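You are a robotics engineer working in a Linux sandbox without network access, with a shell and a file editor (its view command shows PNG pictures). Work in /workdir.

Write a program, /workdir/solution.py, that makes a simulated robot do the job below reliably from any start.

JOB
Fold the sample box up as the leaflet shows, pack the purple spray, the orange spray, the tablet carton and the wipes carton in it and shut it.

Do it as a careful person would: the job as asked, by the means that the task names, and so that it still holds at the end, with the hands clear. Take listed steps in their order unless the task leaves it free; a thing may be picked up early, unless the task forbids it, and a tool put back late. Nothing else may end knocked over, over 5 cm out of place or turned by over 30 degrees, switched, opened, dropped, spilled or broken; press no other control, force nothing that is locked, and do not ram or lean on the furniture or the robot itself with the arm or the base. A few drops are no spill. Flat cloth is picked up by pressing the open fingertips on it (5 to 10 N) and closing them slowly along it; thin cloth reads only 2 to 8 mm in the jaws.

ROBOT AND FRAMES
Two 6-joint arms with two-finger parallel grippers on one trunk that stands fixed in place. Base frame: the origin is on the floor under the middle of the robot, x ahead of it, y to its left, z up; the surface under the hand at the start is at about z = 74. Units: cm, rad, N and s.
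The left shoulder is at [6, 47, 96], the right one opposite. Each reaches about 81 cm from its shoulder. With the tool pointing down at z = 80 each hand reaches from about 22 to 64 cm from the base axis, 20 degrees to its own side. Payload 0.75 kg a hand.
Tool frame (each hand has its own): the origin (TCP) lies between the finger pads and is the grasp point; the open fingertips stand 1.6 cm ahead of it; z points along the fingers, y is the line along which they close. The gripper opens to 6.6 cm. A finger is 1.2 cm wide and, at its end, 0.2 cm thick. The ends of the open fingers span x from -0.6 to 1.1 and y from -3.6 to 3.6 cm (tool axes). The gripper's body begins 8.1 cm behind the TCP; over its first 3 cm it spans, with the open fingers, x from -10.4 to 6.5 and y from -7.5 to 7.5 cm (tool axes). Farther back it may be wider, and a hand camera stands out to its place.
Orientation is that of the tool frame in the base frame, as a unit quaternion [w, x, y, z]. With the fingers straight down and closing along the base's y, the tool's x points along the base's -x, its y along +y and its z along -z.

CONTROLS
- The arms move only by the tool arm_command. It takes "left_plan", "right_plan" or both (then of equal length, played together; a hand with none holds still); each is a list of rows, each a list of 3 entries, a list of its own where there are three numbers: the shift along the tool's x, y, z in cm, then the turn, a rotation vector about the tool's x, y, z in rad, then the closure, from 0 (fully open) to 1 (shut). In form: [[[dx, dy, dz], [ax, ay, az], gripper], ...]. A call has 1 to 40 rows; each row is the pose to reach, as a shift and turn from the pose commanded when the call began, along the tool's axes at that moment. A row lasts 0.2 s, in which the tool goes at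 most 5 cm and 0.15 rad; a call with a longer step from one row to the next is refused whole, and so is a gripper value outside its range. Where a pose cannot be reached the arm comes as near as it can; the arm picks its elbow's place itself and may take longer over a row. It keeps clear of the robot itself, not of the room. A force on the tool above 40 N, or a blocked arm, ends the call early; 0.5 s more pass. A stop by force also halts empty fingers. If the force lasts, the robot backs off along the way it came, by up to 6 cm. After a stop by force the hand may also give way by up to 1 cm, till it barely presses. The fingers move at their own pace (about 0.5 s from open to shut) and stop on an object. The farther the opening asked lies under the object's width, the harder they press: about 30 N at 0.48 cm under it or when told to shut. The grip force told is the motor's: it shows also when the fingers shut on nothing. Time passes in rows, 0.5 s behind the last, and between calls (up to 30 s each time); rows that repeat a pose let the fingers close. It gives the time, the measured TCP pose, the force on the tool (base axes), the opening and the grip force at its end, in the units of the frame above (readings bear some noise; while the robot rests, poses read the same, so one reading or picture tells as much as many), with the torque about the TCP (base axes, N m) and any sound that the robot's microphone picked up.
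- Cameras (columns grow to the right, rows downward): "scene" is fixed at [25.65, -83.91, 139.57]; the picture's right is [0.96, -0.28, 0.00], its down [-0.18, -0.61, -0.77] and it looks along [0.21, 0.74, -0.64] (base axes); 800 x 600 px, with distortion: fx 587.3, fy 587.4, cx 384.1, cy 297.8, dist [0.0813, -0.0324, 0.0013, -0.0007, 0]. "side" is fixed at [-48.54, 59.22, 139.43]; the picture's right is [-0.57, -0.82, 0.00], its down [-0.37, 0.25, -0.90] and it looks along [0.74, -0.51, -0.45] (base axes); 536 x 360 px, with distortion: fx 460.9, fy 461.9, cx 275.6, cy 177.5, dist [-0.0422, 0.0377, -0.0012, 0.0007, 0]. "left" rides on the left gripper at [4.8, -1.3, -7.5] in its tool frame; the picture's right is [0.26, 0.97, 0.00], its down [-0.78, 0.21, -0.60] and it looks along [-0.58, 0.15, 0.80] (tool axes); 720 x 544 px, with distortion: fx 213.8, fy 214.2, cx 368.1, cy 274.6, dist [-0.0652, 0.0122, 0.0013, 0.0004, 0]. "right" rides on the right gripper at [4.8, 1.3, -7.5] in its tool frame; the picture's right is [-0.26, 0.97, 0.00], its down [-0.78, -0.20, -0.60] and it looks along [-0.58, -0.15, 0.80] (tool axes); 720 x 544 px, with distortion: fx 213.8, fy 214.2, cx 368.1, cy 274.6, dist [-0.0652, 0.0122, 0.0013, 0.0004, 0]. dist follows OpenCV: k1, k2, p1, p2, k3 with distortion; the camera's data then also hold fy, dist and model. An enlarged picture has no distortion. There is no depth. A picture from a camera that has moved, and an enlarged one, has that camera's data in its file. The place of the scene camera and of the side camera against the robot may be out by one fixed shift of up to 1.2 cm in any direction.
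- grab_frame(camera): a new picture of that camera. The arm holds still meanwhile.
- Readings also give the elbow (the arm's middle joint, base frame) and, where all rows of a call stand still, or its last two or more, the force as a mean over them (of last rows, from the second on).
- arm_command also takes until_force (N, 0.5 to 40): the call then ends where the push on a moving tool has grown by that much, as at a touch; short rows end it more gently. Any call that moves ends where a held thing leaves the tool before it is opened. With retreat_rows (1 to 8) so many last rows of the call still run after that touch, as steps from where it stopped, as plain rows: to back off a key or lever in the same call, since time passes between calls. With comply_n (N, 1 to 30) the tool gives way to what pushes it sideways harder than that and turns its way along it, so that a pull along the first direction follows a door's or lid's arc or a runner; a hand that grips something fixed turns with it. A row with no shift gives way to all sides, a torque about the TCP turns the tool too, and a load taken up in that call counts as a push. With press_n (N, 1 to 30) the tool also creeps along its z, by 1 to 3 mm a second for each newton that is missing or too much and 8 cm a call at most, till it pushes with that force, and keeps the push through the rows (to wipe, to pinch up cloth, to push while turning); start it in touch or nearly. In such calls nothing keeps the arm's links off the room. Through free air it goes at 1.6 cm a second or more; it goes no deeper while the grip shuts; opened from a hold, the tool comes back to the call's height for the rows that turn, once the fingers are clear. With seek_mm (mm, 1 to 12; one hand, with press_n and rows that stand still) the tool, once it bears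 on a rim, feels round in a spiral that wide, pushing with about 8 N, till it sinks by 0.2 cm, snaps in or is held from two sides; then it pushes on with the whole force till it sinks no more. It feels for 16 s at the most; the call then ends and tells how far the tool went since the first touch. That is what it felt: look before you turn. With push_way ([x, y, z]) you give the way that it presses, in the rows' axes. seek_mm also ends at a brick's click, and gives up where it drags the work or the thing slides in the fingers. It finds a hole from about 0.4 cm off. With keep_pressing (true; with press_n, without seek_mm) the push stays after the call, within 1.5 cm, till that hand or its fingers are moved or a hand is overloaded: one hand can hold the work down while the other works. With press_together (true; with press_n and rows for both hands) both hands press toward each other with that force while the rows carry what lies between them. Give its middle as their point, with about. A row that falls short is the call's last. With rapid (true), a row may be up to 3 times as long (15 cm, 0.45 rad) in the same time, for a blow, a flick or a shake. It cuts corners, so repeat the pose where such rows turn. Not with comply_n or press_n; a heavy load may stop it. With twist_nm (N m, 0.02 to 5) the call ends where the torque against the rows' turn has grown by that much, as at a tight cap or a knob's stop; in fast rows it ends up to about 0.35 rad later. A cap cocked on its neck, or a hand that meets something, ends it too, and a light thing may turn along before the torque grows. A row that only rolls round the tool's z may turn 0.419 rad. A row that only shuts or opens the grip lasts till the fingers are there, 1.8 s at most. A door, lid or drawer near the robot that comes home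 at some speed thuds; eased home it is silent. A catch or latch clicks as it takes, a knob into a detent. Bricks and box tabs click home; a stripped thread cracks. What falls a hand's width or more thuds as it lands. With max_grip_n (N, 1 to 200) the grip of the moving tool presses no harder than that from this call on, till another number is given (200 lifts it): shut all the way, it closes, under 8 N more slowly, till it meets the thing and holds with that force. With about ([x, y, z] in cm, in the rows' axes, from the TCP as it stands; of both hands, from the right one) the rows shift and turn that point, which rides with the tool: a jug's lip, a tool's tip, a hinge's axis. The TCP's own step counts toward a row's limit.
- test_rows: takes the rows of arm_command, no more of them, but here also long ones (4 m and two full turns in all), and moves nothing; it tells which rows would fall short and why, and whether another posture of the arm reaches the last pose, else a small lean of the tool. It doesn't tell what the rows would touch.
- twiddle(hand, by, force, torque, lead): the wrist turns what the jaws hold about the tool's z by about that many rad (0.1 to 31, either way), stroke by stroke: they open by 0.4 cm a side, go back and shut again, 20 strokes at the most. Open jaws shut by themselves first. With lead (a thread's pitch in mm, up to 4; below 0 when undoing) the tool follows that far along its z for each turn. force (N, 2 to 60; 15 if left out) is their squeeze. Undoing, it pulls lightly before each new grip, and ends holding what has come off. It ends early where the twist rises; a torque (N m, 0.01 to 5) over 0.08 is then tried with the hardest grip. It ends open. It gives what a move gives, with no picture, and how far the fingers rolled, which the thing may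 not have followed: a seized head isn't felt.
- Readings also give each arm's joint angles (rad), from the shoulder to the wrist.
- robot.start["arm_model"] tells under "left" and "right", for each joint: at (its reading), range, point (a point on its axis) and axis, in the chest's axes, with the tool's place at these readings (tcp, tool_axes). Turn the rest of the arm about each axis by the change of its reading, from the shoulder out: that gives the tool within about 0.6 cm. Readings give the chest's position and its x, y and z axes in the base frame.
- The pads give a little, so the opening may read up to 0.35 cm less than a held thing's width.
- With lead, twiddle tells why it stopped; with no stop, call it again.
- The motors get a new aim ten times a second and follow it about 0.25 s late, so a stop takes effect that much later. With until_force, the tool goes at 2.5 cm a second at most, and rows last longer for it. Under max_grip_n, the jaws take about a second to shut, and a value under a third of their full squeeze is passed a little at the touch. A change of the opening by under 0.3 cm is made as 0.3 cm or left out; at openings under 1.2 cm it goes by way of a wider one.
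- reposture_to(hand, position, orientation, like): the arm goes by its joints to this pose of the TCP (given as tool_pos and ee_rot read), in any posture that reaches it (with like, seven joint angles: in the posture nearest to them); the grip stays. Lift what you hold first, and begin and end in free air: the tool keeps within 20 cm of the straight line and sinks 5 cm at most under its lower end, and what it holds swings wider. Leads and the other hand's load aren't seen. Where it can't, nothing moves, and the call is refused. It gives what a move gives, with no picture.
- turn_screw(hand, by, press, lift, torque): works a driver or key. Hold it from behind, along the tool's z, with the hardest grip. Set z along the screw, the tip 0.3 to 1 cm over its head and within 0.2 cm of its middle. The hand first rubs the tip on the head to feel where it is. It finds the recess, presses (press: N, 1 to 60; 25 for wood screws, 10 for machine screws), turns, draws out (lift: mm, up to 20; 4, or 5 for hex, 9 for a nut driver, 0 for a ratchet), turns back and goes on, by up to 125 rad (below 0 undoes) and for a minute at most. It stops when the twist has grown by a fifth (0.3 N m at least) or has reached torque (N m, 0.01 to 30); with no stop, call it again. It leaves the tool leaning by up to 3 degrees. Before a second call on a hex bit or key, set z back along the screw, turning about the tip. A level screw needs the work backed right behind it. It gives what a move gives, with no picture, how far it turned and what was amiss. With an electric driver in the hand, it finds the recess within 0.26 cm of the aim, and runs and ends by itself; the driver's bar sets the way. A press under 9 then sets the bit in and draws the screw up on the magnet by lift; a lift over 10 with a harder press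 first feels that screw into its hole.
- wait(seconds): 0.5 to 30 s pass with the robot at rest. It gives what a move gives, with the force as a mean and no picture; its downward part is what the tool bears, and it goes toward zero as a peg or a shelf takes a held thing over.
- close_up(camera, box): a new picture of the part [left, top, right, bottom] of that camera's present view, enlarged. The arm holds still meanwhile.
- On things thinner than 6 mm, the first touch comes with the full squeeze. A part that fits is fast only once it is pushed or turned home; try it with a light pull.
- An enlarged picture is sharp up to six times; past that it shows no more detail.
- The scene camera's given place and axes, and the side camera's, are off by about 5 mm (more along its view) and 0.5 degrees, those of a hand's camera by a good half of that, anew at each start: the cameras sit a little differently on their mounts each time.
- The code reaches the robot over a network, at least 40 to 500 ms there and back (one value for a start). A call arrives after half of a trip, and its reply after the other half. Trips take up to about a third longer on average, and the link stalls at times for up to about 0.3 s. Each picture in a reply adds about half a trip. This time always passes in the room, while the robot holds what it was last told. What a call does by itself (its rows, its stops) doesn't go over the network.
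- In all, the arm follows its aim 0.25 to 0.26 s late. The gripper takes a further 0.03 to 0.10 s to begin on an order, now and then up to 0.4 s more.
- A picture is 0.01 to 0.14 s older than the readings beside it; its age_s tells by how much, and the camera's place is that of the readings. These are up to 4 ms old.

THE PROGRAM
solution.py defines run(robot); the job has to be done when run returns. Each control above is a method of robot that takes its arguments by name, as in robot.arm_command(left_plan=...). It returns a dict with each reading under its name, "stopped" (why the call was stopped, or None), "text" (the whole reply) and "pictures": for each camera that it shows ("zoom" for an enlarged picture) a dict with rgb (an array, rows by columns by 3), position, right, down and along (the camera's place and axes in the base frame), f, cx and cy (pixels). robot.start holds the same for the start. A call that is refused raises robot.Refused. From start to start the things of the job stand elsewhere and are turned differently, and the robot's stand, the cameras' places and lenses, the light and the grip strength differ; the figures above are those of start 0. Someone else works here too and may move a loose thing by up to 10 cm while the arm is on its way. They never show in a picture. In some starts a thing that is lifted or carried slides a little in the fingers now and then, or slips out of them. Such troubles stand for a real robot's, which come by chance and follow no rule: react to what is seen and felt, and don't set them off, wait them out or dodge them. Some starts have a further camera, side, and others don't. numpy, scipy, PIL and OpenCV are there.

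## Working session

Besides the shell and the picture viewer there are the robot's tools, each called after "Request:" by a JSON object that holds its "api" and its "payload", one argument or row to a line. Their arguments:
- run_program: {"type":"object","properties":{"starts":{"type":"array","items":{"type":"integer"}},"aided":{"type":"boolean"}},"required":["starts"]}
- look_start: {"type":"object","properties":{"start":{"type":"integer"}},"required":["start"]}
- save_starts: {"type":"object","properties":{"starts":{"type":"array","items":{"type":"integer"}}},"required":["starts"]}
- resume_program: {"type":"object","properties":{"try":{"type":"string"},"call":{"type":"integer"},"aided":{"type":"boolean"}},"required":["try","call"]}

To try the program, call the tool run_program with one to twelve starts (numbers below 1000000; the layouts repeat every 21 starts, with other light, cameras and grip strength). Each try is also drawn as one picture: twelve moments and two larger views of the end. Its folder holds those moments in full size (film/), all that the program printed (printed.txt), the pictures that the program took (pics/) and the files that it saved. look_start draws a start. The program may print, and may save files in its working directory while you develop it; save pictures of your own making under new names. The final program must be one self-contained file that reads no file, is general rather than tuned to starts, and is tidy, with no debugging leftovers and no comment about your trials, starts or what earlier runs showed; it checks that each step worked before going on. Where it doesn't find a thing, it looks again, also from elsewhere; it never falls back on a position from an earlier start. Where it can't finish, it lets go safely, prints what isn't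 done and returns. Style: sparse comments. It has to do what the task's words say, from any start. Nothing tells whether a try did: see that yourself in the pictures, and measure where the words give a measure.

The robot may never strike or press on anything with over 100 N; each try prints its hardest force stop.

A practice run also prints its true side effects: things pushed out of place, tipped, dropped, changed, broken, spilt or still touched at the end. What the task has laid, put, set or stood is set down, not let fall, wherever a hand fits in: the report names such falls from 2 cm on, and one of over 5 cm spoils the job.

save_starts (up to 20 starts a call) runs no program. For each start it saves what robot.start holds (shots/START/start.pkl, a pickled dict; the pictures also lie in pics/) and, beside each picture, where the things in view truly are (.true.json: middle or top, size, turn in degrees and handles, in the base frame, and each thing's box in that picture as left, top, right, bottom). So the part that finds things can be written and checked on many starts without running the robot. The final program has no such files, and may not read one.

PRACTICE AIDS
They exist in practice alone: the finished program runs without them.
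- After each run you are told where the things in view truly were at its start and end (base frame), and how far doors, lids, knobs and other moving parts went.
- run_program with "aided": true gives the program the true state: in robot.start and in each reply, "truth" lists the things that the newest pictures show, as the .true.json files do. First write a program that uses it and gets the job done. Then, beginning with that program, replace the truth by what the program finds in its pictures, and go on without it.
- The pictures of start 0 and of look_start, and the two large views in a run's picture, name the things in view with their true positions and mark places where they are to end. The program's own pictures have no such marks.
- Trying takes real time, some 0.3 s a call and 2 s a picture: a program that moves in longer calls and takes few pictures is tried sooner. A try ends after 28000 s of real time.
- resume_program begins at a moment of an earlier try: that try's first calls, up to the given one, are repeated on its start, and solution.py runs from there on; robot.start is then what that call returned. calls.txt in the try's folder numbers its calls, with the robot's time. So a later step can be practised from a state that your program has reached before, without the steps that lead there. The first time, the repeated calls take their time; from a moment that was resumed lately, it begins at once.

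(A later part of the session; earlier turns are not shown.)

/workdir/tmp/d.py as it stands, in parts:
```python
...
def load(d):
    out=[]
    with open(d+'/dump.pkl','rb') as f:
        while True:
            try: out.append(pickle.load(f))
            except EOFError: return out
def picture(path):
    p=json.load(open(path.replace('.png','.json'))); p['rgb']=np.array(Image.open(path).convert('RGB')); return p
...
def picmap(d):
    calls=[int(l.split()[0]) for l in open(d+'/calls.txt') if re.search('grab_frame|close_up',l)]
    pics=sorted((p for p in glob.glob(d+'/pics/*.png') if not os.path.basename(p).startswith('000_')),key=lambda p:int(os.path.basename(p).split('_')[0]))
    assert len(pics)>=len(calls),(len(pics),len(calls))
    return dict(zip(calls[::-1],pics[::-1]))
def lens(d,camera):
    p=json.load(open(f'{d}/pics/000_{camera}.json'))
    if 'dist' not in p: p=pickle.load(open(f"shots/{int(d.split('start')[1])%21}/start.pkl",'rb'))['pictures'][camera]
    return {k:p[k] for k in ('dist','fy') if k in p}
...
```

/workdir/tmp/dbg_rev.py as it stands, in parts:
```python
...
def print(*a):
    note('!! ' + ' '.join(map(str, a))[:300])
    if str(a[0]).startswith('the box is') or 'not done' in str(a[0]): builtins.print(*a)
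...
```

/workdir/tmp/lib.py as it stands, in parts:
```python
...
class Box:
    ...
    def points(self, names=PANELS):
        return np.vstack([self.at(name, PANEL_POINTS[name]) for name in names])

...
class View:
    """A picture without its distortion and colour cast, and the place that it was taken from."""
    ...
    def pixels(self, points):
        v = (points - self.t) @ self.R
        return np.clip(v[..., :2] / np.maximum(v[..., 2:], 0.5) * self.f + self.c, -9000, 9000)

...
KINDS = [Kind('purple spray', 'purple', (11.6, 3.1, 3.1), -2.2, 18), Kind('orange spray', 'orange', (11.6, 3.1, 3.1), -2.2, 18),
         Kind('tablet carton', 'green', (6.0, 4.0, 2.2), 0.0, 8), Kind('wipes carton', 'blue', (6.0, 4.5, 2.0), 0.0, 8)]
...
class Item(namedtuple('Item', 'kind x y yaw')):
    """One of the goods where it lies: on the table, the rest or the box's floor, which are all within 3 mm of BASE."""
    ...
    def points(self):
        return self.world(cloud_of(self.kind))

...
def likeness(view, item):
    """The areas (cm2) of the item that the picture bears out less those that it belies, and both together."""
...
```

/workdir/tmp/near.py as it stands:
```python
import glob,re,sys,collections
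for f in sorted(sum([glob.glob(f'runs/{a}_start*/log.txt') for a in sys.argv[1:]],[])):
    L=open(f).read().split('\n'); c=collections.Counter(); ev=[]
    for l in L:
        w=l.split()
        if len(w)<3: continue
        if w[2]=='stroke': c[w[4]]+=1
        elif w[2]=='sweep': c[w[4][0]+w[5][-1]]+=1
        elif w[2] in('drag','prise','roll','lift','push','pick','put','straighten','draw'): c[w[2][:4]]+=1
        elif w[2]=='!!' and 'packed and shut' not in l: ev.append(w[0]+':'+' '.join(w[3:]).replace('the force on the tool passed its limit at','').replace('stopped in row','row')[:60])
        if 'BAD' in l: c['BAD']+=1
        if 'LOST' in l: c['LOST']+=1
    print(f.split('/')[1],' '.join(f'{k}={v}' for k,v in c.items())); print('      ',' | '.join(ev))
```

Request:
{"api": "run_program", "payload": {
  "starts": [195,2073,2005,1061,2013,2049,2039,2037,2041,2045],
  "aided": true
}}

```text
start 195: the program ran to its end; ended at 1932 s after 1342 calls; force stops 1, the hardest at 40 N; side effects: none; picture: runs/134_start195/film.png
truly, at the start (base frame, cm): sample box middle [47.9, -7.4, 74.1], turned -165.0 degrees; purple spray middle [39.1, 17.7, 76.1], turned 92.0 degrees; sample box inside top [47.9, -7.5, 74.3], turned -165.0 degrees; orange spray middle [38.9, 24.1, 76.1], turned 92.0 degrees; tablet carton middle [71.8, 23.4, 75.1], turned 26.0 degrees; wipes carton middle [59.1, 24.7, 75.0], turned 72.0 degrees; sample box right front ear middle [33.4, -0.2, 74.1], turned to -0.0 degrees (shut 90.0, open 0.0); bottle rest middle [39.1, 20.9, 74.6], turned 92.0 degrees; sample box right side middle [36.3, -10.6, 74.1], turned to 0.0 degrees (shut 90.0, open 0.0); sample box front wall middle [45.1, 2.8, 74.1], turned to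 -0.0 degrees (shut 90.0, open 0.0); sample box wall top middle [44.4, 5.5, 74.1], turned to -0.0 degrees (shut 90.0, open 0.0); sample box inner wall middle [43.7, 8.1, 74.1], turned to 0.0 degrees (shut 90.0, open 0.0); sample box right back ear middle [39.1, -20.7, 74.1], turned to 0.0 degrees (shut 90.0, open 0.0); sample box back wall middle [50.7, -17.6, 74.1], turned to -0.0 degrees (shut 90.0, open 0.0); sample box left front ear middle [56.7, 6.2, 74.1], turned to -0.0 degrees (shut 90.0, open 0.0); sample box left side middle [59.5, -4.2, 74.1], turned to 0.0 degrees (shut 90.0, open 0.0)
truly, at the end (base frame, cm): sample box middle [38.5, -2.8, 74.1], turned -145.0 degrees; purple spray middle [39.1, 17.7, 76.1], turned 92.0 degrees; sample box inside top [38.6, -2.9, 74.3], turned -145.0 degrees; orange spray middle [38.9, 24.1, 76.1], turned 92.0 degrees; tablet carton middle [71.8, 23.4, 75.1], turned 26.0 degrees; wipes carton middle [59.1, 24.7, 75.0], turned 72.0 degrees; sample box right lid wing middle [41.8, -23.5, 81.4], turned to 89.3 degrees (shut 90.0, open 0.0); bottle rest middle [39.1, 20.9, 74.6], turned 92.0 degrees; sample box lid flap middle [53.6, -24.3, 84.9], turned to 63.6 degrees (shut 90.0, open 0.0); sample box right back ear middle [37.2, -13.1, 76.6], turned to 91.8 degrees (shut 90.0, open 0.0); sample box lid middle [49.6, -18.7, 79.6], turned to -0.7 degrees (shut 90.0, open 0.0); sample box right side middle [30.6, -8.3, 76.6], turned to 89.5 degrees (shut 90.0, open 0.0); sample box wall top middle [34.0, 3.6, 79.0], turned to 79.7 degrees (shut 90.0, open 0.0); sample box back wall middle [44.4, -11.2, 75.2], turned to 26.3 degrees (shut 90.0, open 0.0); sample box front wall middle [33.8, 3.9, 76.6], turned to 89.5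 degrees (shut 90.0, open 0.0); sample box inner wall middle [34.2, 3.3, 76.7], turned to 99.3 degrees (shut 90.0, open 0.0)
truly, parts that move: sample box right front ear turns from 90 (shut) to 0 (open) degrees: -0 at the start, -78.9 to 168.8 on the way, 89.6 at the end; sample box right side turns from 90 (shut) to 0 (open) degrees: 0 at the start, 0 to 161.2 on the way, 89.5 at the end; sample box front wall turns from 90 (shut) to 0 (open) degrees: -0 at the start, -1.4 to 90.7 on the way, 89.5 at the end; sample box wall top turns from 90 (shut) to 0 (open) degrees: -0 at the start, -0 to 97.6 on the way, 79.7 at the end; sample box inner wall turns from 90 (shut) to 0 (open) degrees: 0 at the start, 0 to 109.4 on the way, 99.3 at the end; sample box right back ear turns from 90 (shut) to 0 (open) degrees: 0 at the start, -78.9 to 172 on the way, 91.8 at the end; sample box back wall turns from 90 (shut) to 0 (open) degrees: -0 at the start, -0.3 to 76.4 on the way, 26.3 at the end; sample box left front ear turns from 90 (shut) to 0 (open) degrees: -0 at the start, -77.4 to 172 on the way, 89.6 at the end
the purple spray is not to be seen; not done: packing it, shutting it

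start 2073: the program ran to its end; ended at 1604 s after 1386 calls; force stops 0; side effects: none; picture: runs/134_start2073/film.png
truly, at the start (base frame, cm): sample box middle [35.9, -3.9, 74.1], turned 152.0 degrees; purple spray middle [28.4, 19.5, 76.1], turned 67.0 degrees; sample box inside top [35.8, -4.1, 74.3], turned 152.0 degrees; orange spray middle [30.9, 25.3, 76.1], turned 67.0 degrees; tablet carton middle [44.0, 26.9, 75.1], turned -106.0 degrees; wipes carton middle [55.6, 18.9, 75.0], turned 148.0 degrees; sample box right side middle [25.2, 1.7, 74.1], turned to 0.0 degrees (shut 90.0, open 0.0); sample box right back ear middle [20.3, -7.6, 74.1], turned to 0.0 degrees (shut 90.0, open 0.0); sample box back wall middle [30.9, -13.3, 74.1], turned to -0.0 degrees (shut 90.0, open 0.0); sample box front wall middle [40.8, 5.4, 74.1], turned to -0.0 degrees (shut 90.0, open 0.0); sample box right front ear middle [30.2, 11.2, 74.1], turned to -0.0 degrees (shut 90.0, open 0.0); sample box right lid wing middle [16.3, -17.3, 74.1], turned to 0.0 degrees (shut 90.0, open 0.0); sample box lid middle [26.2, -22.1, 74.1], turned to -0.0 degrees (shut 90.0, open 0.0); sample box wall top middle [42.1, 7.9, 74.1], turned to -0.0 degrees (shut 90.0, open 0.0); sample box left side middle [46.5, -9.6, 74.1], turned to 0.0 degrees (shut 90.0, open 0.0); sample box left back ear middle [41.6, -18.8, 74.1], turned to 0.0 degrees (shut 90.0, open 0.0)
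truly, at the end (base frame, cm): sample box middle [36.1, 3.3, 74.1], turned 178.0 degrees; bottle rest middle [29.8, 22.9, 74.6], turned 67.0 degrees; sample box right front ear middle [29.6, 11.4, 76.6], turned to 89.6 degrees (shut 90.0, open 0.0); sample box wall top middle [36.4, 11.1, 79.0], turned to 83.0 degrees (shut 90.0, open 0.0); sample box front wall middle [36.4, 11.5, 76.6], turned to 89.4 degrees (shut 90.0, open 0.0); sample box inner wall middle [36.3, 10.7, 76.7], turned to 96.1 degrees (shut 90.0, open 0.0); sample box lid flap middle [36.3, 10.4, 76.7], turned to 88.3 degrees (shut 90.0, open 0.0); folded teal t-shirt middle [42.6, -62.0, 76.9], turned -89.0 degrees; folded teal t-shirt middle [42.2, -61.8, 74.9], turned -91.0 degrees; sample box right back ear middle [28.8, -4.3, 76.6], turned to 90.2 degrees (shut 90.0, open 0.0); sample box back wall middle [35.8, -4.9, 76.6], turned to 89.4 degrees (shut 90.0, open 0.0); sample box right side middle [26.4, 3.6, 76.6], turned to 89.8 degrees (shut 90.0, open 0.0); sample box right lid wing middle [26.8, 3.3, 76.9], turned to 89.4 degrees (shut 90.0, open 0.0); sample box lid middle [36.0, 2.7, 78.8], turned to 91.8 degrees (shut 90.0, open 0.0); sample box left lid wing middle [45.3, 2.7, 76.9], turned to 88.5 degrees (shut 90.0, open 0.0); sample box left side middle [45.7, 2.9, 76.6], turned to 89.3 degrees (shut 90.0, open 0.0)
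truly, parts that move: sample box right side turns from 90 (shut) to 0 (open) degrees: 0 at the start, 0 to 161 on the way, 89.8 at the end; sample box right back ear turns from 90 (shut) to 0 (open) degrees: 0 at the start, -78.5 to 172 on the way, 90.2 at the end; sample box back wall turns from 90 (shut) to 0 (open) degrees: -0 at the start, -0.4 to 90.5 on the way, 89.4 at the end; sample box front wall turns from 90 (shut) to 0 (open) degrees: -0 at the start, -1.1 to 90.6 on the way, 89.4 at the end; sample box right front ear turns from 90 (shut) to 0 (open) degrees: -0 at the start, -78.5 to 166.9 on the way, 89.6 at the end; sample box right lid wing turns from 90 (shut) to 0 (open) degrees: 0 at the start, 0 to 164.3 on the way, 89.4 at the end; sample box lid turns from 90 (shut) to 0 (open) degrees: -0 at the start, -1.1 to 91.8 on the way, 91.8 at the end; sample box wall top turns from 90 (shut) to 0 (open) degrees: -0 at the start, -0 to 97.4 on the way, 83 at the end
the box is folded, packed and shut

start 2005: the program ran to its end; ended at 1981 s after 1476 calls; force stops 1, the hardest at 40 N; side effects: none; picture: runs/134_start2005/film.png
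truly, at the start (base frame, cm): sample box middle [43.9, -9.7, 74.1], turned -155.0 degrees; purple spray middle [37.1, 20.3, 76.1], turned -131.0 degrees; sample box inside top [43.9, -9.8, 74.3], turned -155.0 degrees; orange spray middle [32.9, 15.5, 76.1], turned -131.0 degrees; tablet carton middle [48.7, 20.0, 75.1], turned -77.0 degrees; wipes carton middle [62.6, 18.3, 75.0], turned -163.0 degrees; sample box right side middle [33.0, -14.8, 74.1], turned to 0.0 degrees (shut 90.0, open 0.0); sample box right front ear middle [28.4, -5.1, 74.1], turned to -0.0 degrees (shut 90.0, open 0.0); bottle rest middle [34.9, 18.0, 74.6], turned -131.0 degrees; sample box front wall middle [39.3, -0.1, 74.1], turned to -0.0 degrees (shut 90.0, open 0.0); sample box wall top middle [38.1, 2.4, 74.1], turned to -0.0 degrees (shut 90.0, open 0.0); sample box right back ear middle [37.5, -24.3, 74.1], turned to 0.0 degrees (shut 90.0, open 0.0); sample box inner wall middle [37.0, 4.8, 74.1], turned to 0.0 degrees (shut 90.0, open 0.0); sample box back wall middle [48.4, -19.2, 74.1], turned to -0.0 degrees (shut 90.0, open 0.0); sample box left side middle [54.8, -4.5, 74.1], turned to 0.0 degrees (shut 90.0, open 0.0); sample box left front ear middle [50.1, 5.2, 74.1], turned to -0.0 degrees (shut 90.0, open 0.0)
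truly, at the end (base frame, cm): bottle rest middle [35.2, 18.0, 74.6], turned -132.0 degrees; sample box back wall middle [30.1, -9.5, 76.6], turned to 89.0 degrees (shut 90.0, open 0.0); sample box wall top middle [33.2, 6.2, 79.0], turned to 81.4 degrees (shut 90.0, open 0.0); sample box front wall middle [33.3, 6.5, 76.6], turned to 89.6 degrees (shut 90.0, open 0.0); sample box inner wall middle [33.2, 5.9, 76.7], turned to 99.0 degrees (shut 90.0, open 0.0); sample box lid middle [31.6, -2.1, 78.8], turned to 92.1 degrees (shut 90.0, open 0.0); sample box left lid wing middle [40.8, -3.6, 77.0], turned to 87.7 degrees (shut 90.0, open 0.0); sample box right side middle [22.2, 0.4, 76.6], turned to 89.4 degrees (shut 90.0, open 0.0); sample box right lid wing middle [22.6, 0.0, 77.0], turned to 90.6 degrees (shut 90.0, open 0.0); sample box left side middle [41.2, -3.3, 76.6], turned to 89.3 degrees (shut 90.0, open 0.0); folded teal t-shirt middle [47.6, -67.0, 76.9], turned -89.0 degrees; folded teal t-shirt middle [47.2, -66.8, 74.9], turned -91.0 degrees
truly, parts that move: sample box right side turns from 90 (shut) to 0 (open) degrees: 0 at the start, 0 to 161 on the way, 89.4 at the end; sample box right front ear turns from 90 (shut) to 0 (open) degrees: -0 at the start, -78.7 to 170.6 on the way, 90 at the end; sample box front wall turns from 90 (shut) to 0 (open) degrees: -0 at the start, -0 to 90.6 on the way, 89.6 at the end; sample box wall top turns from 90 (shut) to 0 (open) degrees: -0 at the start, -0 to 97.6 on the way, 81.4 at the end; sample box right back ear turns from 90 (shut) to 0 (open) degrees: 0 at the start, -78.6 to 172 on the way, 91.1 at the end; sample box inner wall turns from 90 (shut) to 0 (open) degrees: 0 at the start, 0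 to 110.4 on the way, 99 at the end; sample box back wall turns from 90 (shut) to 0 (open) degrees: -0 at the start, -0.5 to 90.6 on the way, 89 at the end; sample box left side turns from 90 (shut) to 0 (open) degrees: 0 at the start, 0 to 161.8 on the way, 89.3 at the end
the box is folded, packed and shut

start 1061: the program ran to its end; ended at 2007 s after 1465 calls; force stops 1, the hardest at 40 N; side effects: none; picture: runs/134_start1061/film.png
truly, at the start (base frame, cm): sample box middle [46.0, -11.4, 74.1], turned -154.0 degrees; purple spray middle [35.3, 20.0, 76.1], turned -87.0 degrees; sample box inside top [46.1, -11.5, 74.3], turned -154.0 degrees; orange spray middle [35.6, 13.6, 76.1], turned -87.0 degrees; tablet carton middle [48.8, 21.5, 75.1], turned 118.0 degrees; wipes carton middle [57.4, 19.8, 75.0], turned 63.0 degrees; bottle rest middle [35.4, 16.8, 74.6], turned -87.0 degrees; sample box right front ear middle [30.5, -6.9, 74.1], turned to -0.0 degrees (shut 90.0, open 0.0); sample box right side middle [35.1, -16.6, 74.1], turned to 0.0 degrees (shut 90.0, open 0.0); sample box wall top middle [40.2, 0.6, 74.1], turned to -0.0 degrees (shut 90.0, open 0.0); sample box front wall middle [41.4, -1.8, 74.1], turned to -0.0 degrees (shut 90.0, open 0.0); sample box inner wall middle [39.1, 3.1, 74.1], turned to 0.0 degrees (shut 90.0, open 0.0); sample box left front ear middle [52.2, 3.5, 74.1], turned to -0.0 degrees (shut 90.0, open 0.0); sample box right back ear middle [39.7, -26.1, 74.1], turned to 0.0 degrees (shut 90.0, open 0.0); sample box back wall middle [50.5, -20.9, 74.1], turned to -0.0 degrees (shut 90.0, open 0.0); sample box left side middle [56.9, -6.2, 74.1], turned to 0.0 degrees (shut 90.0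, open 0.0)
truly, at the end (base frame, cm): sample box middle [32.6, -0.5, 74.1], turned 172.0 degrees; purple spray middle [33.7, -6.5, 75.9], turned -98.0 degrees; orange spray middle [31.0, -2.8, 75.8], turned -96.0 degrees; tablet carton middle [29.4, 1.9, 75.4], turned 84.0 degrees; bottle rest middle [35.7, 17.2, 74.6], turned -88.0 degrees; sample box back wall middle [31.5, -8.6, 76.6], turned to 88.7 degrees (shut 90.0, open 0.0); sample box right front ear middle [27.0, 8.2, 76.6], turned to 89.6 degrees (shut 90.0, open 0.0); sample box right back ear middle [24.7, -7.3, 76.5], turned to 91.6 degrees (shut 90.0, open 0.0); sample box wall top middle [33.6, 7.3, 79.0], turned to 83.3 degrees (shut 90.0, open 0.0); sample box front wall middle [33.7, 7.6, 76.6], turned to 89.4 degrees (shut 90.0, open 0.0); sample box inner wall middle [33.6, 6.9, 76.7], turned to 95.8 degrees (shut 90.0, open 0.0); sample box lid flap middle [33.5, 6.5, 76.7], turned to 87.4 degrees (shut 90.0, open 0.0); sample box lid middle [32.5, -1.1, 78.8], turned to 92.5 degrees (shut 90.0, open 0.0); sample box right side middle [23.0, 0.8, 76.6], turned to 90.0 degrees (shut 90.0, open 0.0); sample box right lid wing middle [23.4, 0.4, 76.9], turned to 89.1 degrees (shut 90.0, open 0.0); sample box left lid wing middle [41.7, -2.1, 76.9], turned to 89.7 degrees (shut 90.0, open 0.0)
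truly, parts that move: sample box right front ear turns from 90 (shut) to 0 (open) degrees: -0 at the start, -78.9 to 169.7 on the way, 89.6 at the end; sample box right side turns from 90 (shut) to 0 (open) degrees: 0 at the start, 0 to 161.2 on the way, 90 at the end; sample box wall top turns from 90 (shut) to 0 (open) degrees: -0 at the start, -0.6 to 98.2 on the way, 83.3 at the end; sample box front wall turns from 90 (shut) to 0 (open) degrees: -0 at the start, -5.8 to 90.6 on the way, 89.4 at the end; sample box inner wall turns from 90 (shut) to 0 (open) degrees: 0 at the start, 0 to 111 on the way, 95.8 at the end; sample box left front ear turns from 90 (shut) to 0 (open) degrees: -0 at the start, -78.7 to 171.9 on the way, 90 at the end; sample box right back ear turns from 90 (shut) to 0 (open) degrees: 0 at the start, -78.9 to 172 on the way, 91.6 at the end; sample box back wall turns from 90 (shut) to 0 (open) degrees: -0 at the start, -0.9 to 90.5 on the way, 88.7 at the end
the box is folded, packed and shut

start 2013: the program ran to its end; ended at 2064 s after 1684 calls; force stops 3, the hardest at 40 N; side effects: none; picture: runs/134_start2013/film.png
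truly, at the start (base frame, cm): sample box middle [45.5, -5.3, 74.1], turned -169.0 degrees; purple spray middle [29.4, 26.4, 76.1], turned -77.0 degrees; sample box inside top [45.6, -5.5, 74.3], turned -169.0 degrees; orange spray middle [30.8, 20.2, 76.1], turned -77.0 degrees; tablet carton middle [41.7, 27.5, 75.1], turned -73.0 degrees; wipes carton middle [49.8, 25.7, 75.0], turned 24.0 degrees; sample box right side middle [33.7, -7.6, 74.1], turned to 0.0 degrees (shut 90.0, open 0.0); sample box right front ear middle [31.6, 2.9, 74.1], turned to -0.0 degrees (shut 90.0, open 0.0); sample box right back ear middle [35.7, -18.0, 74.1], turned to 0.0 degrees (shut 90.0, open 0.0); sample box front wall middle [43.5, 5.1, 74.1], turned to -0.0 degrees (shut 90.0, open 0.0); sample box wall top middle [43.0, 7.7, 74.1], turned to -0.0 degrees (shut 90.0, open 0.0); sample box back wall middle [47.5, -15.7, 74.1], turned to -0.0 degrees (shut 90.0, open 0.0); sample box inner wall middle [42.5, 10.4, 74.1], turned to 0.0 degrees (shut 90.0, open 0.0); bottle rest middle [30.0, 23.3, 74.6], turned -77.0 degrees; sample box left side middle [57.4, -3.0, 74.1], turned to 0.0 degrees (shut 90.0, open 0.0); sample box right lid wing middle [38.7, -28.0, 74.1], turned to 0.0 degrees (shut 90.0, open 0.0)
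truly, at the end (base frame, cm): sample box middle [38.2, 4.9, 74.1], turned 180.0 degrees; bottle rest middle [29.9, 23.9, 74.6], turned -78.0 degrees; sample box right front ear middle [31.5, 12.8, 76.6], turned to 89.6 degrees (shut 90.0, open 0.0); sample box wall top middle [38.2, 12.8, 79.0], turned to 86.3 degrees (shut 90.0, open 0.0); sample box front wall middle [38.2, 13.1, 76.6], turned to 89.4 degrees (shut 90.0, open 0.0); sample box inner wall middle [38.2, 12.4, 76.6], turned to 93.6 degrees (shut 90.0, open 0.0); sample box lid flap middle [38.2, 12.0, 76.6], turned to 86.7 degrees (shut 90.0, open 0.0); folded teal t-shirt middle [42.6, -62.0, 76.9], turned -89.0 degrees; folded teal t-shirt middle [42.2, -61.8, 74.9], turned -91.0 degrees; sample box right side middle [28.5, 4.9, 76.6], turned to 89.3 degrees (shut 90.0, open 0.0); sample box right lid wing middle [29.0, 4.6, 76.9], turned to 88.5 degrees (shut 90.0, open 0.0); sample box lid middle [38.2, 4.3, 78.8], turned to 92.4 degrees (shut 90.0, open 0.0); sample box right back ear middle [31.2, -2.9, 76.6], turned to 89.5 degrees (shut 90.0, open 0.0); sample box back wall middle [38.2, -3.3, 76.6], turned to 88.8 degrees (shut 90.0, open 0.0); sample box left lid wing middle [47.5, 4.6, 76.9], turned to 87.8 degrees (shut 90.0, open 0.0); sample box left side middle [47.9, 4.9, 76.6], turned to 89.4 degrees (shut 90.0, open 0.0)
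truly, parts that move: sample box right side turns from 90 (shut) to 0 (open) degrees: 0 at the start, 0 to 161.1 on the way, 89.3 at the end; sample box right front ear turns from 90 (shut) to 0 (open) degrees: -0 at the start, -78.9 to 172 on the way, 89.6 at the end; sample box right back ear turns from 90 (shut) to 0 (open) degrees: 0 at the start, -78.9 to 172 on the way, 89.5 at the end; sample box front wall turns from 90 (shut) to 0 (open) degrees: -0 at the start, -1.7 to 90.6 on the way, 89.4 at the end; sample box wall top turns from 90 (shut) to 0 (open) degrees: -0 at the start, -0.1 to 97.2 on the way, 86.3 at the end; sample box back wall turns from 90 (shut) to 0 (open) degrees: -0 at the start, -0.6 to 90.6 on the way, 88.8 at the end; sample box inner wall turns from 90 (shut) to 0 (open) degrees: 0 at the start, -0.1 to 109.9 on the way, 93.6 at the end; sample box left side turns from 90 (shut) to 0 (open) degrees: 0 at the start, 0 to 161.7 on the way, 89.4 at the end
the box is folded, packed and shut

start 2049: the program ran to its end; ended at 1836 s after 1626 calls; force stops 3, the hardest at 40 N; side effects: none; picture: runs/134_start2049/film.png
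truly, at the start (base frame, cm): sample box middle [43.3, -13.0, 74.1], turned -166.0 degrees; purple spray middle [35.7, 20.6, 76.1], turned -85.0 degrees; sample box inside top [43.3, -13.2, 74.3], turned -166.0 degrees; orange spray middle [36.3, 14.2, 76.1], turned -85.0 degrees; tablet carton middle [55.4, 9.2, 75.1], turned 5.0 degrees; wipes carton middle [59.6, 18.4, 75.0], turned -99.0 degrees; sample box right side middle [31.6, -15.9, 74.1], turned to 0.0 degrees (shut 90.0, open 0.0); sample box right front ear middle [29.1, -5.5, 74.1], turned to -0.0 degrees (shut 90.0, open 0.0); sample box front wall middle [40.8, -2.8, 74.1], turned to -0.0 degrees (shut 90.0, open 0.0); sample box wall top middle [40.2, -0.1, 74.1], turned to -0.0 degrees (shut 90.0, open 0.0); bottle rest middle [35.9, 17.4, 74.6], turned -85.0 degrees; sample box inner wall middle [39.5, 2.5, 74.1], turned to 0.0 degrees (shut 90.0, open 0.0); sample box right back ear middle [34.1, -26.1, 74.1], turned to 0.0 degrees (shut 90.0, open 0.0); sample box back wall middle [45.8, -23.3, 74.1], turned to -0.0 degrees (shut 90.0, open 0.0); sample box left side middle [55.0, -10.2, 74.1], turned to 0.0 degrees (shut 90.0, open 0.0); sample box left front ear middle [52.5, 0.2, 74.1], turned to -0.0 degrees (shut 90.0, open 0.0)
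truly, at the end (base frame, cm): sample box middle [33.0, -0.8, 74.1], turned 169.0 degrees; purple spray middle [32.0, -6.3, 75.9], turned 78.0 degrees; sample box inside top [33.0, -0.9, 74.3], turned 169.0 degrees; orange spray middle [30.6, -2.2, 75.9], turned -105.0 degrees; tablet carton middle [37.5, 0.8, 75.4], turned -12.0 degrees; wipes carton middle [30.1, 2.9, 75.3], turned 169.0 degrees; bottle rest middle [36.1, 17.7, 74.6], turned -86.0 degrees; sample box back wall middle [31.4, -8.8, 76.6], turned to 90.0 degrees (shut 90.0, open 0.0); sample box right back ear middle [24.7, -7.1, 76.6], turned to 89.6 degrees (shut 90.0, open 0.0); sample box wall top middle [34.6, 6.9, 79.0], turned to 80.0 degrees (shut 90.0, open 0.0); sample box front wall middle [34.6, 7.2, 76.6], turned to 89.5 degrees (shut 90.0, open 0.0); sample box inner wall middle [34.5, 6.5, 76.7], turned to 99.0 degrees (shut 90.0, open 0.0); sample box lid flap middle [34.4, 6.2, 76.7], turned to 89.1 degrees (shut 90.0, open 0.0); sample box lid middle [32.9, -1.3, 78.8], turned to 91.1 degrees (shut 90.0, open 0.0); sample box right side middle [23.5, 1.1, 76.6], turned to 89.3 degrees (shut 90.0, open 0.0); sample box right lid wing middle [24.0, 0.8, 77.0], turned to 89.6 degrees (shut 90.0, open 0.0)
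truly, parts that move: sample box right side turns from 90 (shut) to 0 (open) degrees: 0 at the start, 0 to 160.4 on the way, 89.3 at the end; sample box right front ear turns from 90 (shut) to 0 (open) degrees: -0 at the start, -73 to 172 on the way, 89.6 at the end; sample box front wall turns from 90 (shut) to 0 (open) degrees: -0 at the start, -3.3 to 90.6 on the way, 89.5 at the end; sample box wall top turns from 90 (shut) to 0 (open) degrees: -0 at the start, -0 to 97.7 on the way, 80 at the end; sample box inner wall turns from 90 (shut) to 0 (open) degrees: 0 at the start, 0 to 108.6 on the way, 99 at the end; sample box right back ear turns from 90 (shut) to 0 (open) degrees: 0 at the start, -73 to 172 on the way, 89.6 at the end; sample box back wall turns from 90 (shut) to 0 (open) degrees: -0 at the start, -0.2 to 90.5 on the way, 90 at the end; sample box left side turns from 90 (shut) to 0 (open) degrees: 0 at the start, 0 to 153.2 on the way, 89.3 at the end
the box is folded, packed and shut

start 2039: the program ran to its end; ended at 1900 s after 1339 calls; force stops 0; side effects: none; picture: runs/134_start2039/film.png
truly, at the start (base frame, cm): sample box middle [44.7, -5.1, 74.1], turned -178.0 degrees; purple spray middle [37.3, 22.3, 76.1], turned -3.0 degrees; sample box inside top [44.7, -5.3, 74.3], turned -178.0 degrees; orange spray middle [43.7, 21.9, 76.1], turned -3.0 degrees; tablet carton middle [63.2, 12.3, 75.1], turned 94.0 degrees; wipes carton middle [63.1, 21.2, 75.0], turned 13.0 degrees; bottle rest middle [40.5, 22.0, 74.6], turned -3.0 degrees; sample box right side middle [32.7, -5.5, 74.1], turned to 0.0 degrees (shut 90.0, open 0.0); sample box right front ear middle [32.4, 5.3, 74.1], turned to -0.0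 degrees (shut 90.0, open 0.0); sample box right back ear middle [33.0, -16.0, 74.1], turned to 0.0 degrees (shut 90.0, open 0.0); sample box inner wall middle [44.3, 10.9, 74.1], turned to 0.0 degrees (shut 90.0, open 0.0); sample box front wall middle [44.5, 5.4, 74.1], turned to -0.0 degrees (shut 90.0, open 0.0); sample box back wall middle [45.0, -15.7, 74.1], turned to -0.0 degrees (shut 90.0, open 0.0); sample box wall top middle [44.4, 8.2, 74.1], turned to -0.0 degrees (shut 90.0, open 0.0); sample box right lid wing middle [34.3, -26.4, 74.1], turned to 0.0 degrees (shut 90.0, open 0.0); sample box lid middle [45.3, -25.8, 74.1], turned to 0.0 degrees (shut 90.0, open 0.0)
truly, at the end (base frame, cm): sample box middle [37.6, 2.6, 74.1], turned 180.0 degrees; bottle rest middle [40.4, 21.9, 74.6], turned -3.0 degrees; sample box right front ear middle [30.9, 10.4, 76.6], turned to 89.6 degrees (shut 90.0, open 0.0); sample box wall top middle [37.6, 10.4, 79.0], turned to 80.6 degrees (shut 90.0, open 0.0); sample box front wall middle [37.6, 10.7, 76.6], turned to 89.5 degrees (shut 90.0, open 0.0); sample box inner wall middle [37.6, 10.0, 76.7], turned to 98.4 degrees (shut 90.0, open 0.0); sample box lid flap middle [37.6, 9.6, 76.7], turned to 87.8 degrees (shut 90.0, open 0.0); sample box left front ear middle [44.4, 10.4, 76.6], turned to 89.6 degrees (shut 90.0, open 0.0); sample box right back ear middle [30.6, -5.1, 76.6], turned to 92.4 degrees (shut 90.0, open 0.0); sample box back wall middle [37.6, -5.6, 76.6], turned to 88.9 degrees (shut 90.0, open 0.0); sample box right side middle [28.0, 2.6, 76.6], turned to 89.9 degrees (shut 90.0, open 0.0); sample box right lid wing middle [28.4, 2.3, 76.9], turned to 90.3 degrees (shut 90.0, open 0.0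); sample box lid middle [37.6, 2.0, 78.8], turned to 92.2 degrees (shut 90.0, open 0.0); sample box left back ear middle [44.6, -5.3, 76.6], turned to 89.5 degrees (shut 90.0, open 0.0); folded teal t-shirt middle [52.6, -62.0, 76.9], turned -89.0 degrees; folded teal t-shirt middle [52.2, -61.8, 74.9], turned -91.0 degrees
truly, parts that move: sample box right side turns from 90 (shut) to 0 (open) degrees: 0 at the start, 0 to 161.6 on the way, 89.9 at the end; sample box right front ear turns from 90 (shut) to 0 (open) degrees: -0 at the start, -78.9 to 168.2 on the way, 89.6 at the end; sample box right back ear turns from 90 (shut) to 0 (open) degrees: 0 at the start, -78.9 to 172 on the way, 92.4 at the end; sample box inner wall turns from 90 (shut) to 0 (open) degrees: 0 at the start, 0 to 112.4 on the way, 98.4 at the end; sample box front wall turns from 90 (shut) to 0 (open) degrees: -0 at the start, -0.1 to 90.7 on the way, 89.5 at the end; sample box back wall turns from 90 (shut) to 0 (open) degrees: -0 at the start, -0.5 to 90.5 on the way, 88.9 at the end; sample box wall top turns from 90 (shut) to 0 (open) degrees: -0 at the start, -0 to 97.3 on the way, 80.6 at the end; sample box right lid wing turns from 90 (shut) to 0 (open) degrees: 0 at the start, 0 to 163.1 on the way, 90.3 at the end
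the box is folded, packed and shut

start 2037: the program ran to its end; ended at 1965 s after 1367 calls; force stops 0; side effects: none; picture: runs/134_start2037/film.png
truly, at the start (base frame, cm): sample box middle [43.4, -14.5, 74.1], turned 165.0 degrees; purple spray middle [31.5, 19.7, 76.1], turned -25.0 degrees; sample box inside top [43.3, -14.6, 74.3], turned 165.0 degrees; orange spray middle [37.3, 17.0, 76.1], turned -25.0 degrees; tablet carton middle [66.2, 16.3, 75.1], turned 137.0 degrees; wipes carton middle [54.1, 18.5, 75.0], turned 91.0 degrees; bottle rest middle [34.3, 18.3, 74.6], turned -25.0 degrees; sample box right side middle [31.7, -11.3, 74.1], turned to 0.0 degrees (shut 90.0, open 0.0); sample box right front ear middle [34.6, -0.9, 74.1], turned to -0.0 degrees (shut 90.0, open 0.0); sample box right back ear middle [29.0, -21.4, 74.1], turned to 0.0 degrees (shut 90.0, open 0.0); sample box front wall middle [46.2, -4.3, 74.1], turned to -0.0 degrees (shut 90.0, open 0.0); sample box wall top middle [46.9, -1.6, 74.1], turned to -0.0 degrees (shut 90.0, open 0.0); sample box back wall middle [40.6, -24.7, 74.1], turned to -0.0 degrees (shut 90.0, open 0.0); sample box inner wall middle [47.6, 1.0, 74.1], turned to 0.0 degrees (shut 90.0, open 0.0); sample box left side middle [55.0, -17.6, 74.1], turned to 0.0 degrees (shut 90.0, open 0.0); sample box right lid wing middle [27.2, -31.7, 74.1], turned to 0.0 degrees (shut 90.0, open 0.0)
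truly, at the end (base frame, cm): sample box middle [33.4, 0.7, 74.1], turned 169.0 degrees; sample box inside top [33.4, 0.5, 74.3], turned 169.0 degrees; orange spray middle [35.1, -1.9, 75.9], turned 79.0 degrees; tablet carton middle [38.0, 2.3, 75.4], turned 170.0 degrees; wipes carton middle [30.4, 3.9, 75.3], turned 79.0 degrees; bottle rest middle [33.7, 18.6, 74.6], turned -26.0 degrees; sample box wall top middle [34.9, 8.4, 79.0], turned to 84.1 degrees (shut 90.0, open 0.0); sample box front wall middle [35.0, 8.7, 76.6], turned to 89.4 degrees (shut 90.0, open 0.0); sample box inner wall middle [34.9, 8.0, 76.7], turned to 95.0 degrees (shut 90.0, open 0.0); sample box back wall middle [31.9, -7.4, 76.6], turned to 87.7 degrees (shut 90.0, open 0.0); sample box lid flap middle [34.8, 7.6, 76.7], turned to 86.3 degrees (shut 90.0, open 0.0); sample box right side middle [23.9, 2.5, 76.6], turned to 89.4 degrees (shut 90.0, open 0.0); sample box right lid wing middle [24.3, 2.0, 76.9], turned to 87.7 degrees (shut 90.0, open 0.0); sample box lid middle [33.3, 0.0, 78.8], turned to 93.4 degrees (shut 90.0, open 0.0); folded teal t-shirt middle [47.6, -67.0, 76.9], turned -89.0 degrees; folded teal t-shirt middle [47.2, -66.8, 74.9], turned -91.0 degrees
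truly, parts that move: sample box right side turns from 90 (shut) to 0 (open) degrees: 0 at the start, 0 to 161.1 on the way, 89.4 at the end; sample box right front ear turns from 90 (shut) to 0 (open) degrees: -0 at the start, -78.5 to 172 on the way, 89.6 at the end; sample box right back ear turns from 90 (shut) to 0 (open) degrees: 0 at the start, -78.5 to 172 on the way, 89.4 at the end; sample box front wall turns from 90 (shut) to 0 (open) degrees: -0 at the start, -3.7 to 90.6 on the way, 89.4 at the end; sample box wall top turns from 90 (shut) to 0 (open) degrees: -0 at the start, -0.1 to 97.7 on the way, 84.1 at the end; sample box back wall turns from 90 (shut) to 0 (open) degrees: -0 at the start, -0.2 to 90.5 on the way, 87.7 at the end; sample box inner wall turns from 90 (shut) to 0 (open) degrees: 0 at the start, 0 to 113 on the way, 95 at the end; sample box left side turns from 90 (shut) to 0 (open) degrees: 0 at the start, 0 to 161.6 on the way, 89.4 at the end
the box is folded, packed and shut

start 2041: the program ran to its end; ended at 1753 s after 1534 calls; force stops 4, the hardest at 40 N; side effects: none; picture: runs/134_start2041/film.png
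truly, at the start (base frame, cm): sample box middle [45.1, -3.2, 74.1], turned 171.0 degrees; purple spray middle [39.0, 26.3, 76.1], turned -76.0 degrees; sample box inside top [45.0, -3.3, 74.3], turned 171.0 degrees; orange spray middle [40.5, 20.1, 76.1], turned -76.0 degrees; tablet carton middle [53.6, 25.3, 75.1], turned 130.0 degrees; wipes carton middle [66.6, 21.8, 75.0], turned -146.0 degrees; sample box right back ear middle [31.6, -11.8, 74.1], turned to 0.0 degrees (shut 90.0, open 0.0); sample box right side middle [33.1, -1.4, 74.1], turned to 0.0 degrees (shut 90.0, open 0.0); bottle rest middle [39.7, 23.2, 74.6], turned -76.0 degrees; sample box right lid wing middle [31.0, -22.2, 74.1], turned to 0.0 degrees (shut 90.0, open 0.0); sample box right front ear middle [34.7, 9.3, 74.1], turned to -0.0 degrees (shut 90.0, open 0.0); sample box back wall middle [43.5, -13.6, 74.1], turned to -0.0 degrees (shut 90.0, open 0.0); sample box lid middle [42.0, -23.6, 74.1], turned to 0.0 degrees (shut 90.0, open 0.0); sample box front wall middle [46.6, 7.3, 74.1], turned to -0.0 degrees (shut 90.0, open 0.0); sample box wall top middle [47.0, 10.0, 74.1], turned to -0.0 degrees (shut 90.0, open 0.0); sample box inner wall middle [47.4, 12.7, 74.1], turned to 0.0 degrees (shut 90.0, open 0.0)
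truly, at the end (base frame, cm): sample box middle [37.1, 4.3, 74.1], turned 179.0 degrees; purple spray middle [37.5, -0.9, 75.9], turned 88.0 degrees; orange spray middle [36.8, 2.2, 75.8], turned -90.0 degrees; wipes carton middle [33.4, 6.9, 75.3], turned -90.0 degrees; bottle rest middle [39.6, 24.0, 74.6], turned -78.0 degrees; sample box right front ear middle [30.5, 12.2, 76.6], turned to 89.6 degrees (shut 90.0, open 0.0); sample box wall top middle [37.2, 12.1, 79.0], turned to 80.5 degrees (shut 90.0, open 0.0); sample box front wall middle [37.2, 12.5, 76.6], turned to 89.5 degrees (shut 90.0, open 0.0); sample box inner wall middle [37.2, 11.7, 76.7], turned to 98.7 degrees (shut 90.0, open 0.0); sample box lid flap middle [37.2, 11.3, 76.7], turned to 86.4 degrees (shut 90.0, open 0.0); sample box left front ear middle [44.0, 12.0, 76.6], turned to 89.6 degrees (shut 90.0, open 0.0); sample box right side middle [27.4, 4.4, 76.6], turned to 89.4 degrees (shut 90.0, open 0.0); sample box right lid wing middle [27.9, 4.0, 77.0], turned to 89.8 degrees (shut 90.0, open 0.0); sample box right back ear middle [30.0, -3.5, 76.6], turned to 89.4 degrees (shut 90.0, open 0.0); sample box lid middle [37.1, 3.6, 78.8], turned to 93.2 degrees (shut 90.0, open 0.0); sample box back wall middle [37.0, -4.0, 76.6], turned to 87.9 degrees (shut 90.0, open 0.0)
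truly, parts that move: sample box right back ear turns from 90 (shut) to 0 (open) degrees: 0 at the start, -75.8 to 170.1 on the way, 89.4 at the end; sample box right side turns from 90 (shut) to 0 (open) degrees: 0 at the start, 0 to 160.7 on the way, 89.4 at the end; sample box right lid wing turns from 90 (shut) to 0 (open) degrees: 0 at the start, 0 to 162.3 on the way, 89.8 at the end; sample box right front ear turns from 90 (shut) to 0 (open) degrees: -0 at the start, -75.9 to 169.1 on the way, 89.6 at the end; sample box back wall turns from 90 (shut) to 0 (open) degrees: -0 at the start, -0.2 to 90.5 on the way, 87.9 at the end; sample box lid turns from 90 (shut) to 0 (open) degrees: 0 at the start, -1.1 to 93.2 on the way, 93.2 at the end; sample box front wall turns from 90 (shut) to 0 (open) degrees: -0 at the start, -0.8 to 90.6 on the way, 89.5 at the end; sample box wall top turns from 90 (shut) to 0 (open) degrees: -0 at the start, -0 to 97.8 on the way, 80.5 at the end
the box is folded, packed and shut

start 2045: the program ran to its end; ended at 1839 s after 1354 calls; force stops 0; side effects: none; picture: runs/134_start2045/film.png
truly, at the start (base frame, cm): sample box middle [44.4, -7.2, 74.1], turned 161.0 degrees; purple spray middle [40.3, 26.4, 76.1], turned -87.0 degrees; sample box inside top [44.3, -7.4, 74.3], turned 161.0 degrees; orange spray middle [40.6, 20.0, 76.1], turned -87.0 degrees; tablet carton middle [56.6, 18.7, 75.1], turned -26.0 degrees; wipes carton middle [66.6, 26.8, 75.0], turned -105.0 degrees; sample box right back ear middle [29.6, -13.4, 74.1], turned to 0.0 degrees (shut 90.0, open 0.0); sample box right side middle [32.9, -3.4, 74.1], turned to 0.0 degrees (shut 90.0, open 0.0); sample box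 back wall middle [41.0, -17.3, 74.1], turned to -0.0 degrees (shut 90.0, open 0.0); sample box right lid wing middle [27.2, -23.6, 74.1], turned to 0.0 degrees (shut 90.0, open 0.0); bottle rest middle [40.4, 23.1, 74.6], turned -87.0 degrees; sample box lid middle [37.8, -26.8, 74.1], turned to 0.0 degrees (shut 90.0, open 0.0); sample box right front ear middle [36.4, 6.8, 74.1], turned to -0.0 degrees (shut 90.0, open 0.0); sample box front wall middle [47.7, 2.8, 74.1], turned to -0.0 degrees (shut 90.0, open 0.0); sample box left back ear middle [52.4, -21.0, 74.1], turned to 0.0 degrees (shut 90.0, open 0.0); sample box left side middle [55.8, -11.1, 74.1], turned to 0.0 degrees (shut 90.0, open 0.0)
truly, at the end (base frame, cm): sample box middle [38.1, 3.4, 74.1], turned 180.0 degrees; purple spray middle [38.5, -2.7, 75.9], turned 90.0 degrees; orange spray middle [38.1, 0.8, 75.9], turned -91.0 degrees; tablet carton middle [34.3, 6.0, 75.4], turned 90.0 degrees; bottle rest middle [40.3, 23.5, 74.6], turned -88.0 degrees; sample box right front ear middle [31.4, 11.3, 76.6], turned to 89.6 degrees (shut 90.0, open 0.0); sample box wall top middle [38.1, 11.2, 79.0], turned to 88.1 degrees (shut 90.0, open 0.0); sample box front wall middle [38.1, 11.6, 76.6], turned to 89.5 degrees (shut 90.0, open 0.0); sample box inner wall middle [38.1, 10.9, 76.6], turned to 92.4 degrees (shut 90.0, open 0.0); sample box lid flap middle [38.1, 10.6, 76.7], turned to 87.1 degrees (shut 90.0, open 0.0); sample box left front ear middle [44.9, 11.2, 76.6], turned to 89.6 degrees (shut 90.0, open 0.0); sample box right back ear middle [31.1, -4.4, 76.6], turned to 90.0 degrees (shut 90.0, open 0.0); sample box right side middle [28.4, 3.5, 76.6], turned to 89.8 degrees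 (shut 90.0, open 0.0); sample box right lid wing middle [28.9, 3.2, 76.9], turned to 90.2 degrees (shut 90.0, open 0.0); sample box back wall middle [38.0, -4.8, 76.6], turned to 89.6 degrees (shut 90.0, open 0.0); sample box lid middle [38.1, 2.9, 78.8], turned to 91.6 degrees (shut 90.0, open 0.0)
truly, parts that move: sample box right back ear turns from 90 (shut) to 0 (open) degrees: 0 at the start, -76.6 to 170.2 on the way, 90 at the end; sample box right side turns from 90 (shut) to 0 (open) degrees: 0 at the start, 0 to 160.4 on the way, 89.8 at the end; sample box back wall turns from 90 (shut) to 0 (open) degrees: -0 at the start, -0.1 to 90.5 on the way, 89.6 at the end; sample box right lid wing turns from 90 (shut) to 0 (open) degrees: 0 at the start, 0 to 165.1 on the way, 90.2 at the end; sample box lid turns from 90 (shut) to 0 (open) degrees: 0 at the start, -1.3 to 91.6 on the way, 91.6 at the end; sample box right front ear turns from 90 (shut) to 0 (open) degrees: -0 at the start, -76.6 to 165.3 on the way, 89.6 at the end; sample box front wall turns from 90 (shut) to 0 (open) degrees: -0 at the start, -2.5 to 90.6 on the way, 89.5 at the end; sample box left back ear turns from 90 (shut) to 0 (open) degrees: 0 at the start, -76 to 160.3 on the way, 89.6 at the end
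the box is folded, packed and shut
```

```bash
cd /workdir; tail -12 runs/134_start195/log.txt | cut -c1-180; cat > tmp/bshow.py <<'E'
from tmp.d import *
d='runs/134_start195'
E=[e for e in load(d) if e['what']=='spot'][-10:]
W=Image.new('RGB',(4*510,3*385))
for i,e in enumerate(E):
    r=e['views'][0]; path=picmap(d)[r['call']]; p=picture(path); p.update(lens(d,r['camera']))
    v=View(p,r['white'],r['R'],r['t'],r['parts'],r['camera']=='left')
    it=Item(KINDS[0],39.25,17.9,182)
    print(e['kind'],r['camera'],r['call'],e['got'],likeness(v,it))
    a=(np.clip(v.rgb,0,1)*255).astype('u1').copy()
    cv2.polylines(a,[cv2.convexHull(v.pixels(it.points()).astype('i4'))],True,(255,0,0),1)
    W.paste(Image.fromarray(a).resize((510,385)),((i%4)*510,(i//4)*385))
W.save('tmp/m.png')
E
PYTHONPATH=$PYTHONPATH:. python3 tmp/bshow.py; python3 tmp/near.py 134
```

```text
1240 1777   eased | (38.6,-2.6,35) side+=89 side-=90 wing+=87 wing-=94
1242 1777    look 2 [ 0.1  -0.02 -0.24] {'rim': -8} | (38.6,-2.6,35) side+=89
1251 1793    look 1 [ 0.09 -0.04 -0.31] {'rim': -6, 'inner': 4} | (38.6,-2.6,35) 
1254 1797 straighten right side-
1260 1805   eased | (38.5,-2.8,35) side+=89 side-=90 wing+=87 wing-=94
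1262 1805    look 2 [ 0.05  0.07 -0.41] {'rim': -6, 'inner': 5} | (38.5,-2.8,35) side-=90
1274 1833    look 1 [ 0.06 -0.02 -0.57] {'rim': -6, 'inner': 5} | (38.5,-2.8,35) 
1280 1839 lift right ('-', 1, 78, 24)
1284 1844    miss left 0.06 [ 0.28 -0.16]
1292 1858   top op 0.23 | (38.5,-3.0,33) back=76 lid=1 rear ear+=92 rear ear-=92 wing+=87 wing-=90
1302 1868    look 2 [ 0.05  0.1  -0.49] {'rim': -6, 'inner': 5} | (38.5,-2.8,35) back=26 lid=-1
1330 1911 !! the purple spray is not to be seen; not done: packing it, shutting it
purple spray right 1303 None [0. 0.]
purple spray scene 1304 None [0. 0.]
purple spray side 1305 None [2.08 6.77]
purple spray left 1306 None [-0.05  0.51]
purple spray left 1310 None [0. 0.]
purple spray left 1314 None [ 0.78 23.16]
purple spray left 1318 None [ 2.99 14.69]
purple spray left 1322 None [3.04 5.41]
purple spray left 1326 None [ 8.34 23.51]
purple spray left 1330 None [ 0.17 13.47]
134_start1061 drag=12 side+=6 side-=7 f+=1 f-=1 r+=1 r-=1 stra=4 pris=1 roll=1 wing+=3 wing-=4 flap=3 lift=1 pick=4 put=4 push=1
       236:row 3 (right hand):  40 N, of 3
134_start195 drag=9 side+=7 side-=6 f+=1 f-=1 r+=1 r-=1 stra=4 pris=1 BAD=1 roll=1 wing+=3 wing-=4 flap=3 lift=1
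       468:row 23 (right hand):  40 N, of 23 | 1330:the purple spray is not to be seen; not done: packing it, sh
134_start2005 drag=12 side+=6 side-=6 f+=1 f-=1 r+=1 r-=1 stra=4 pris=1 roll=1 wing+=3 wing-=5 flap=3 lift=1 pick=5 put=4 push=1
       466:row 24 (right hand):  40 N, of 25
134_start2013 drag=15 side+=10 side-=8 f+=1 f-=1 r+=2 r-=1 stra=3 pris=1 roll=1 wing+=3 wing-=4 flap=3 lift=1 pick=5 put=4 push=1
       271:a move would fall short: right hand would fall short: row 23 | 316:row 22 (right hand):  40 N, of 25 | 361:row 16 (right hand):  40 N, of 23 | 389:row 16 (right hand):  40 N, of 23
134_start2037 side+=5 side-=6 drag=6 f+=1 f-=1 r+=1 r-=1 stra=4 pris=1 roll=2 wing+=3 wing-=3 flap=3 lift=1 pick=4 put=4 BAD=1 push=1
       
134_start2039 drag=7 side+=6 side-=6 f+=1 f-=1 r+=1 r-=1 stra=3 pris=1 roll=1 wing+=3 wing-=4 flap=3 lift=1 pick=4 put=4 push=1
       
134_start2041 drag=8 side+=8 side-=7 f+=1 f-=1 r+=1 r-=1 stra=4 pris=1 roll=1 wing+=3 wing-=4 flap=4 lift=1 pick=8 put=4 push=1
       292:row 17 (right hand):  40 N, of 22 | 318:row 17 (right hand):  40 N, of 22 | 460:row 15 (right hand):  40 N, of 18 | 1111:row 19 (right hand):  40 N, of 21 | 1398:the wipes carton is not between the fingers | 1421:the wipes carton is not between the fingers
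134_start2045 side+=5 drag=8 side-=6 f+=1 f-=1 r+=1 r-=1 stra=4 pris=1 roll=1 wing+=3 wing-=4 flap=3 lift=1 pick=4 put=4 push=1
       
134_start2049 drag=15 side+=9 side-=7 f+=1 f-=1 r+=1 r-=1 stra=4 pris=1 roll=1 wing+=4 wing-=4 flap=3 lift=1 pick=4 put=4 push=1
       328:row 20 (right hand):  40 N, of 25 | 535:row 19 (right hand):  40 N, of 23 | 580:row 19 (right hand):  40 N, of 24
134_start2073 side+=6 drag=7 side-=7 f+=1 f-=1 r+=1 r-=1 stra=4 pris=1 roll=1 wing+=3 wing-=4 flap=3 lift=1 pick=4 put=4 push=1
       
```

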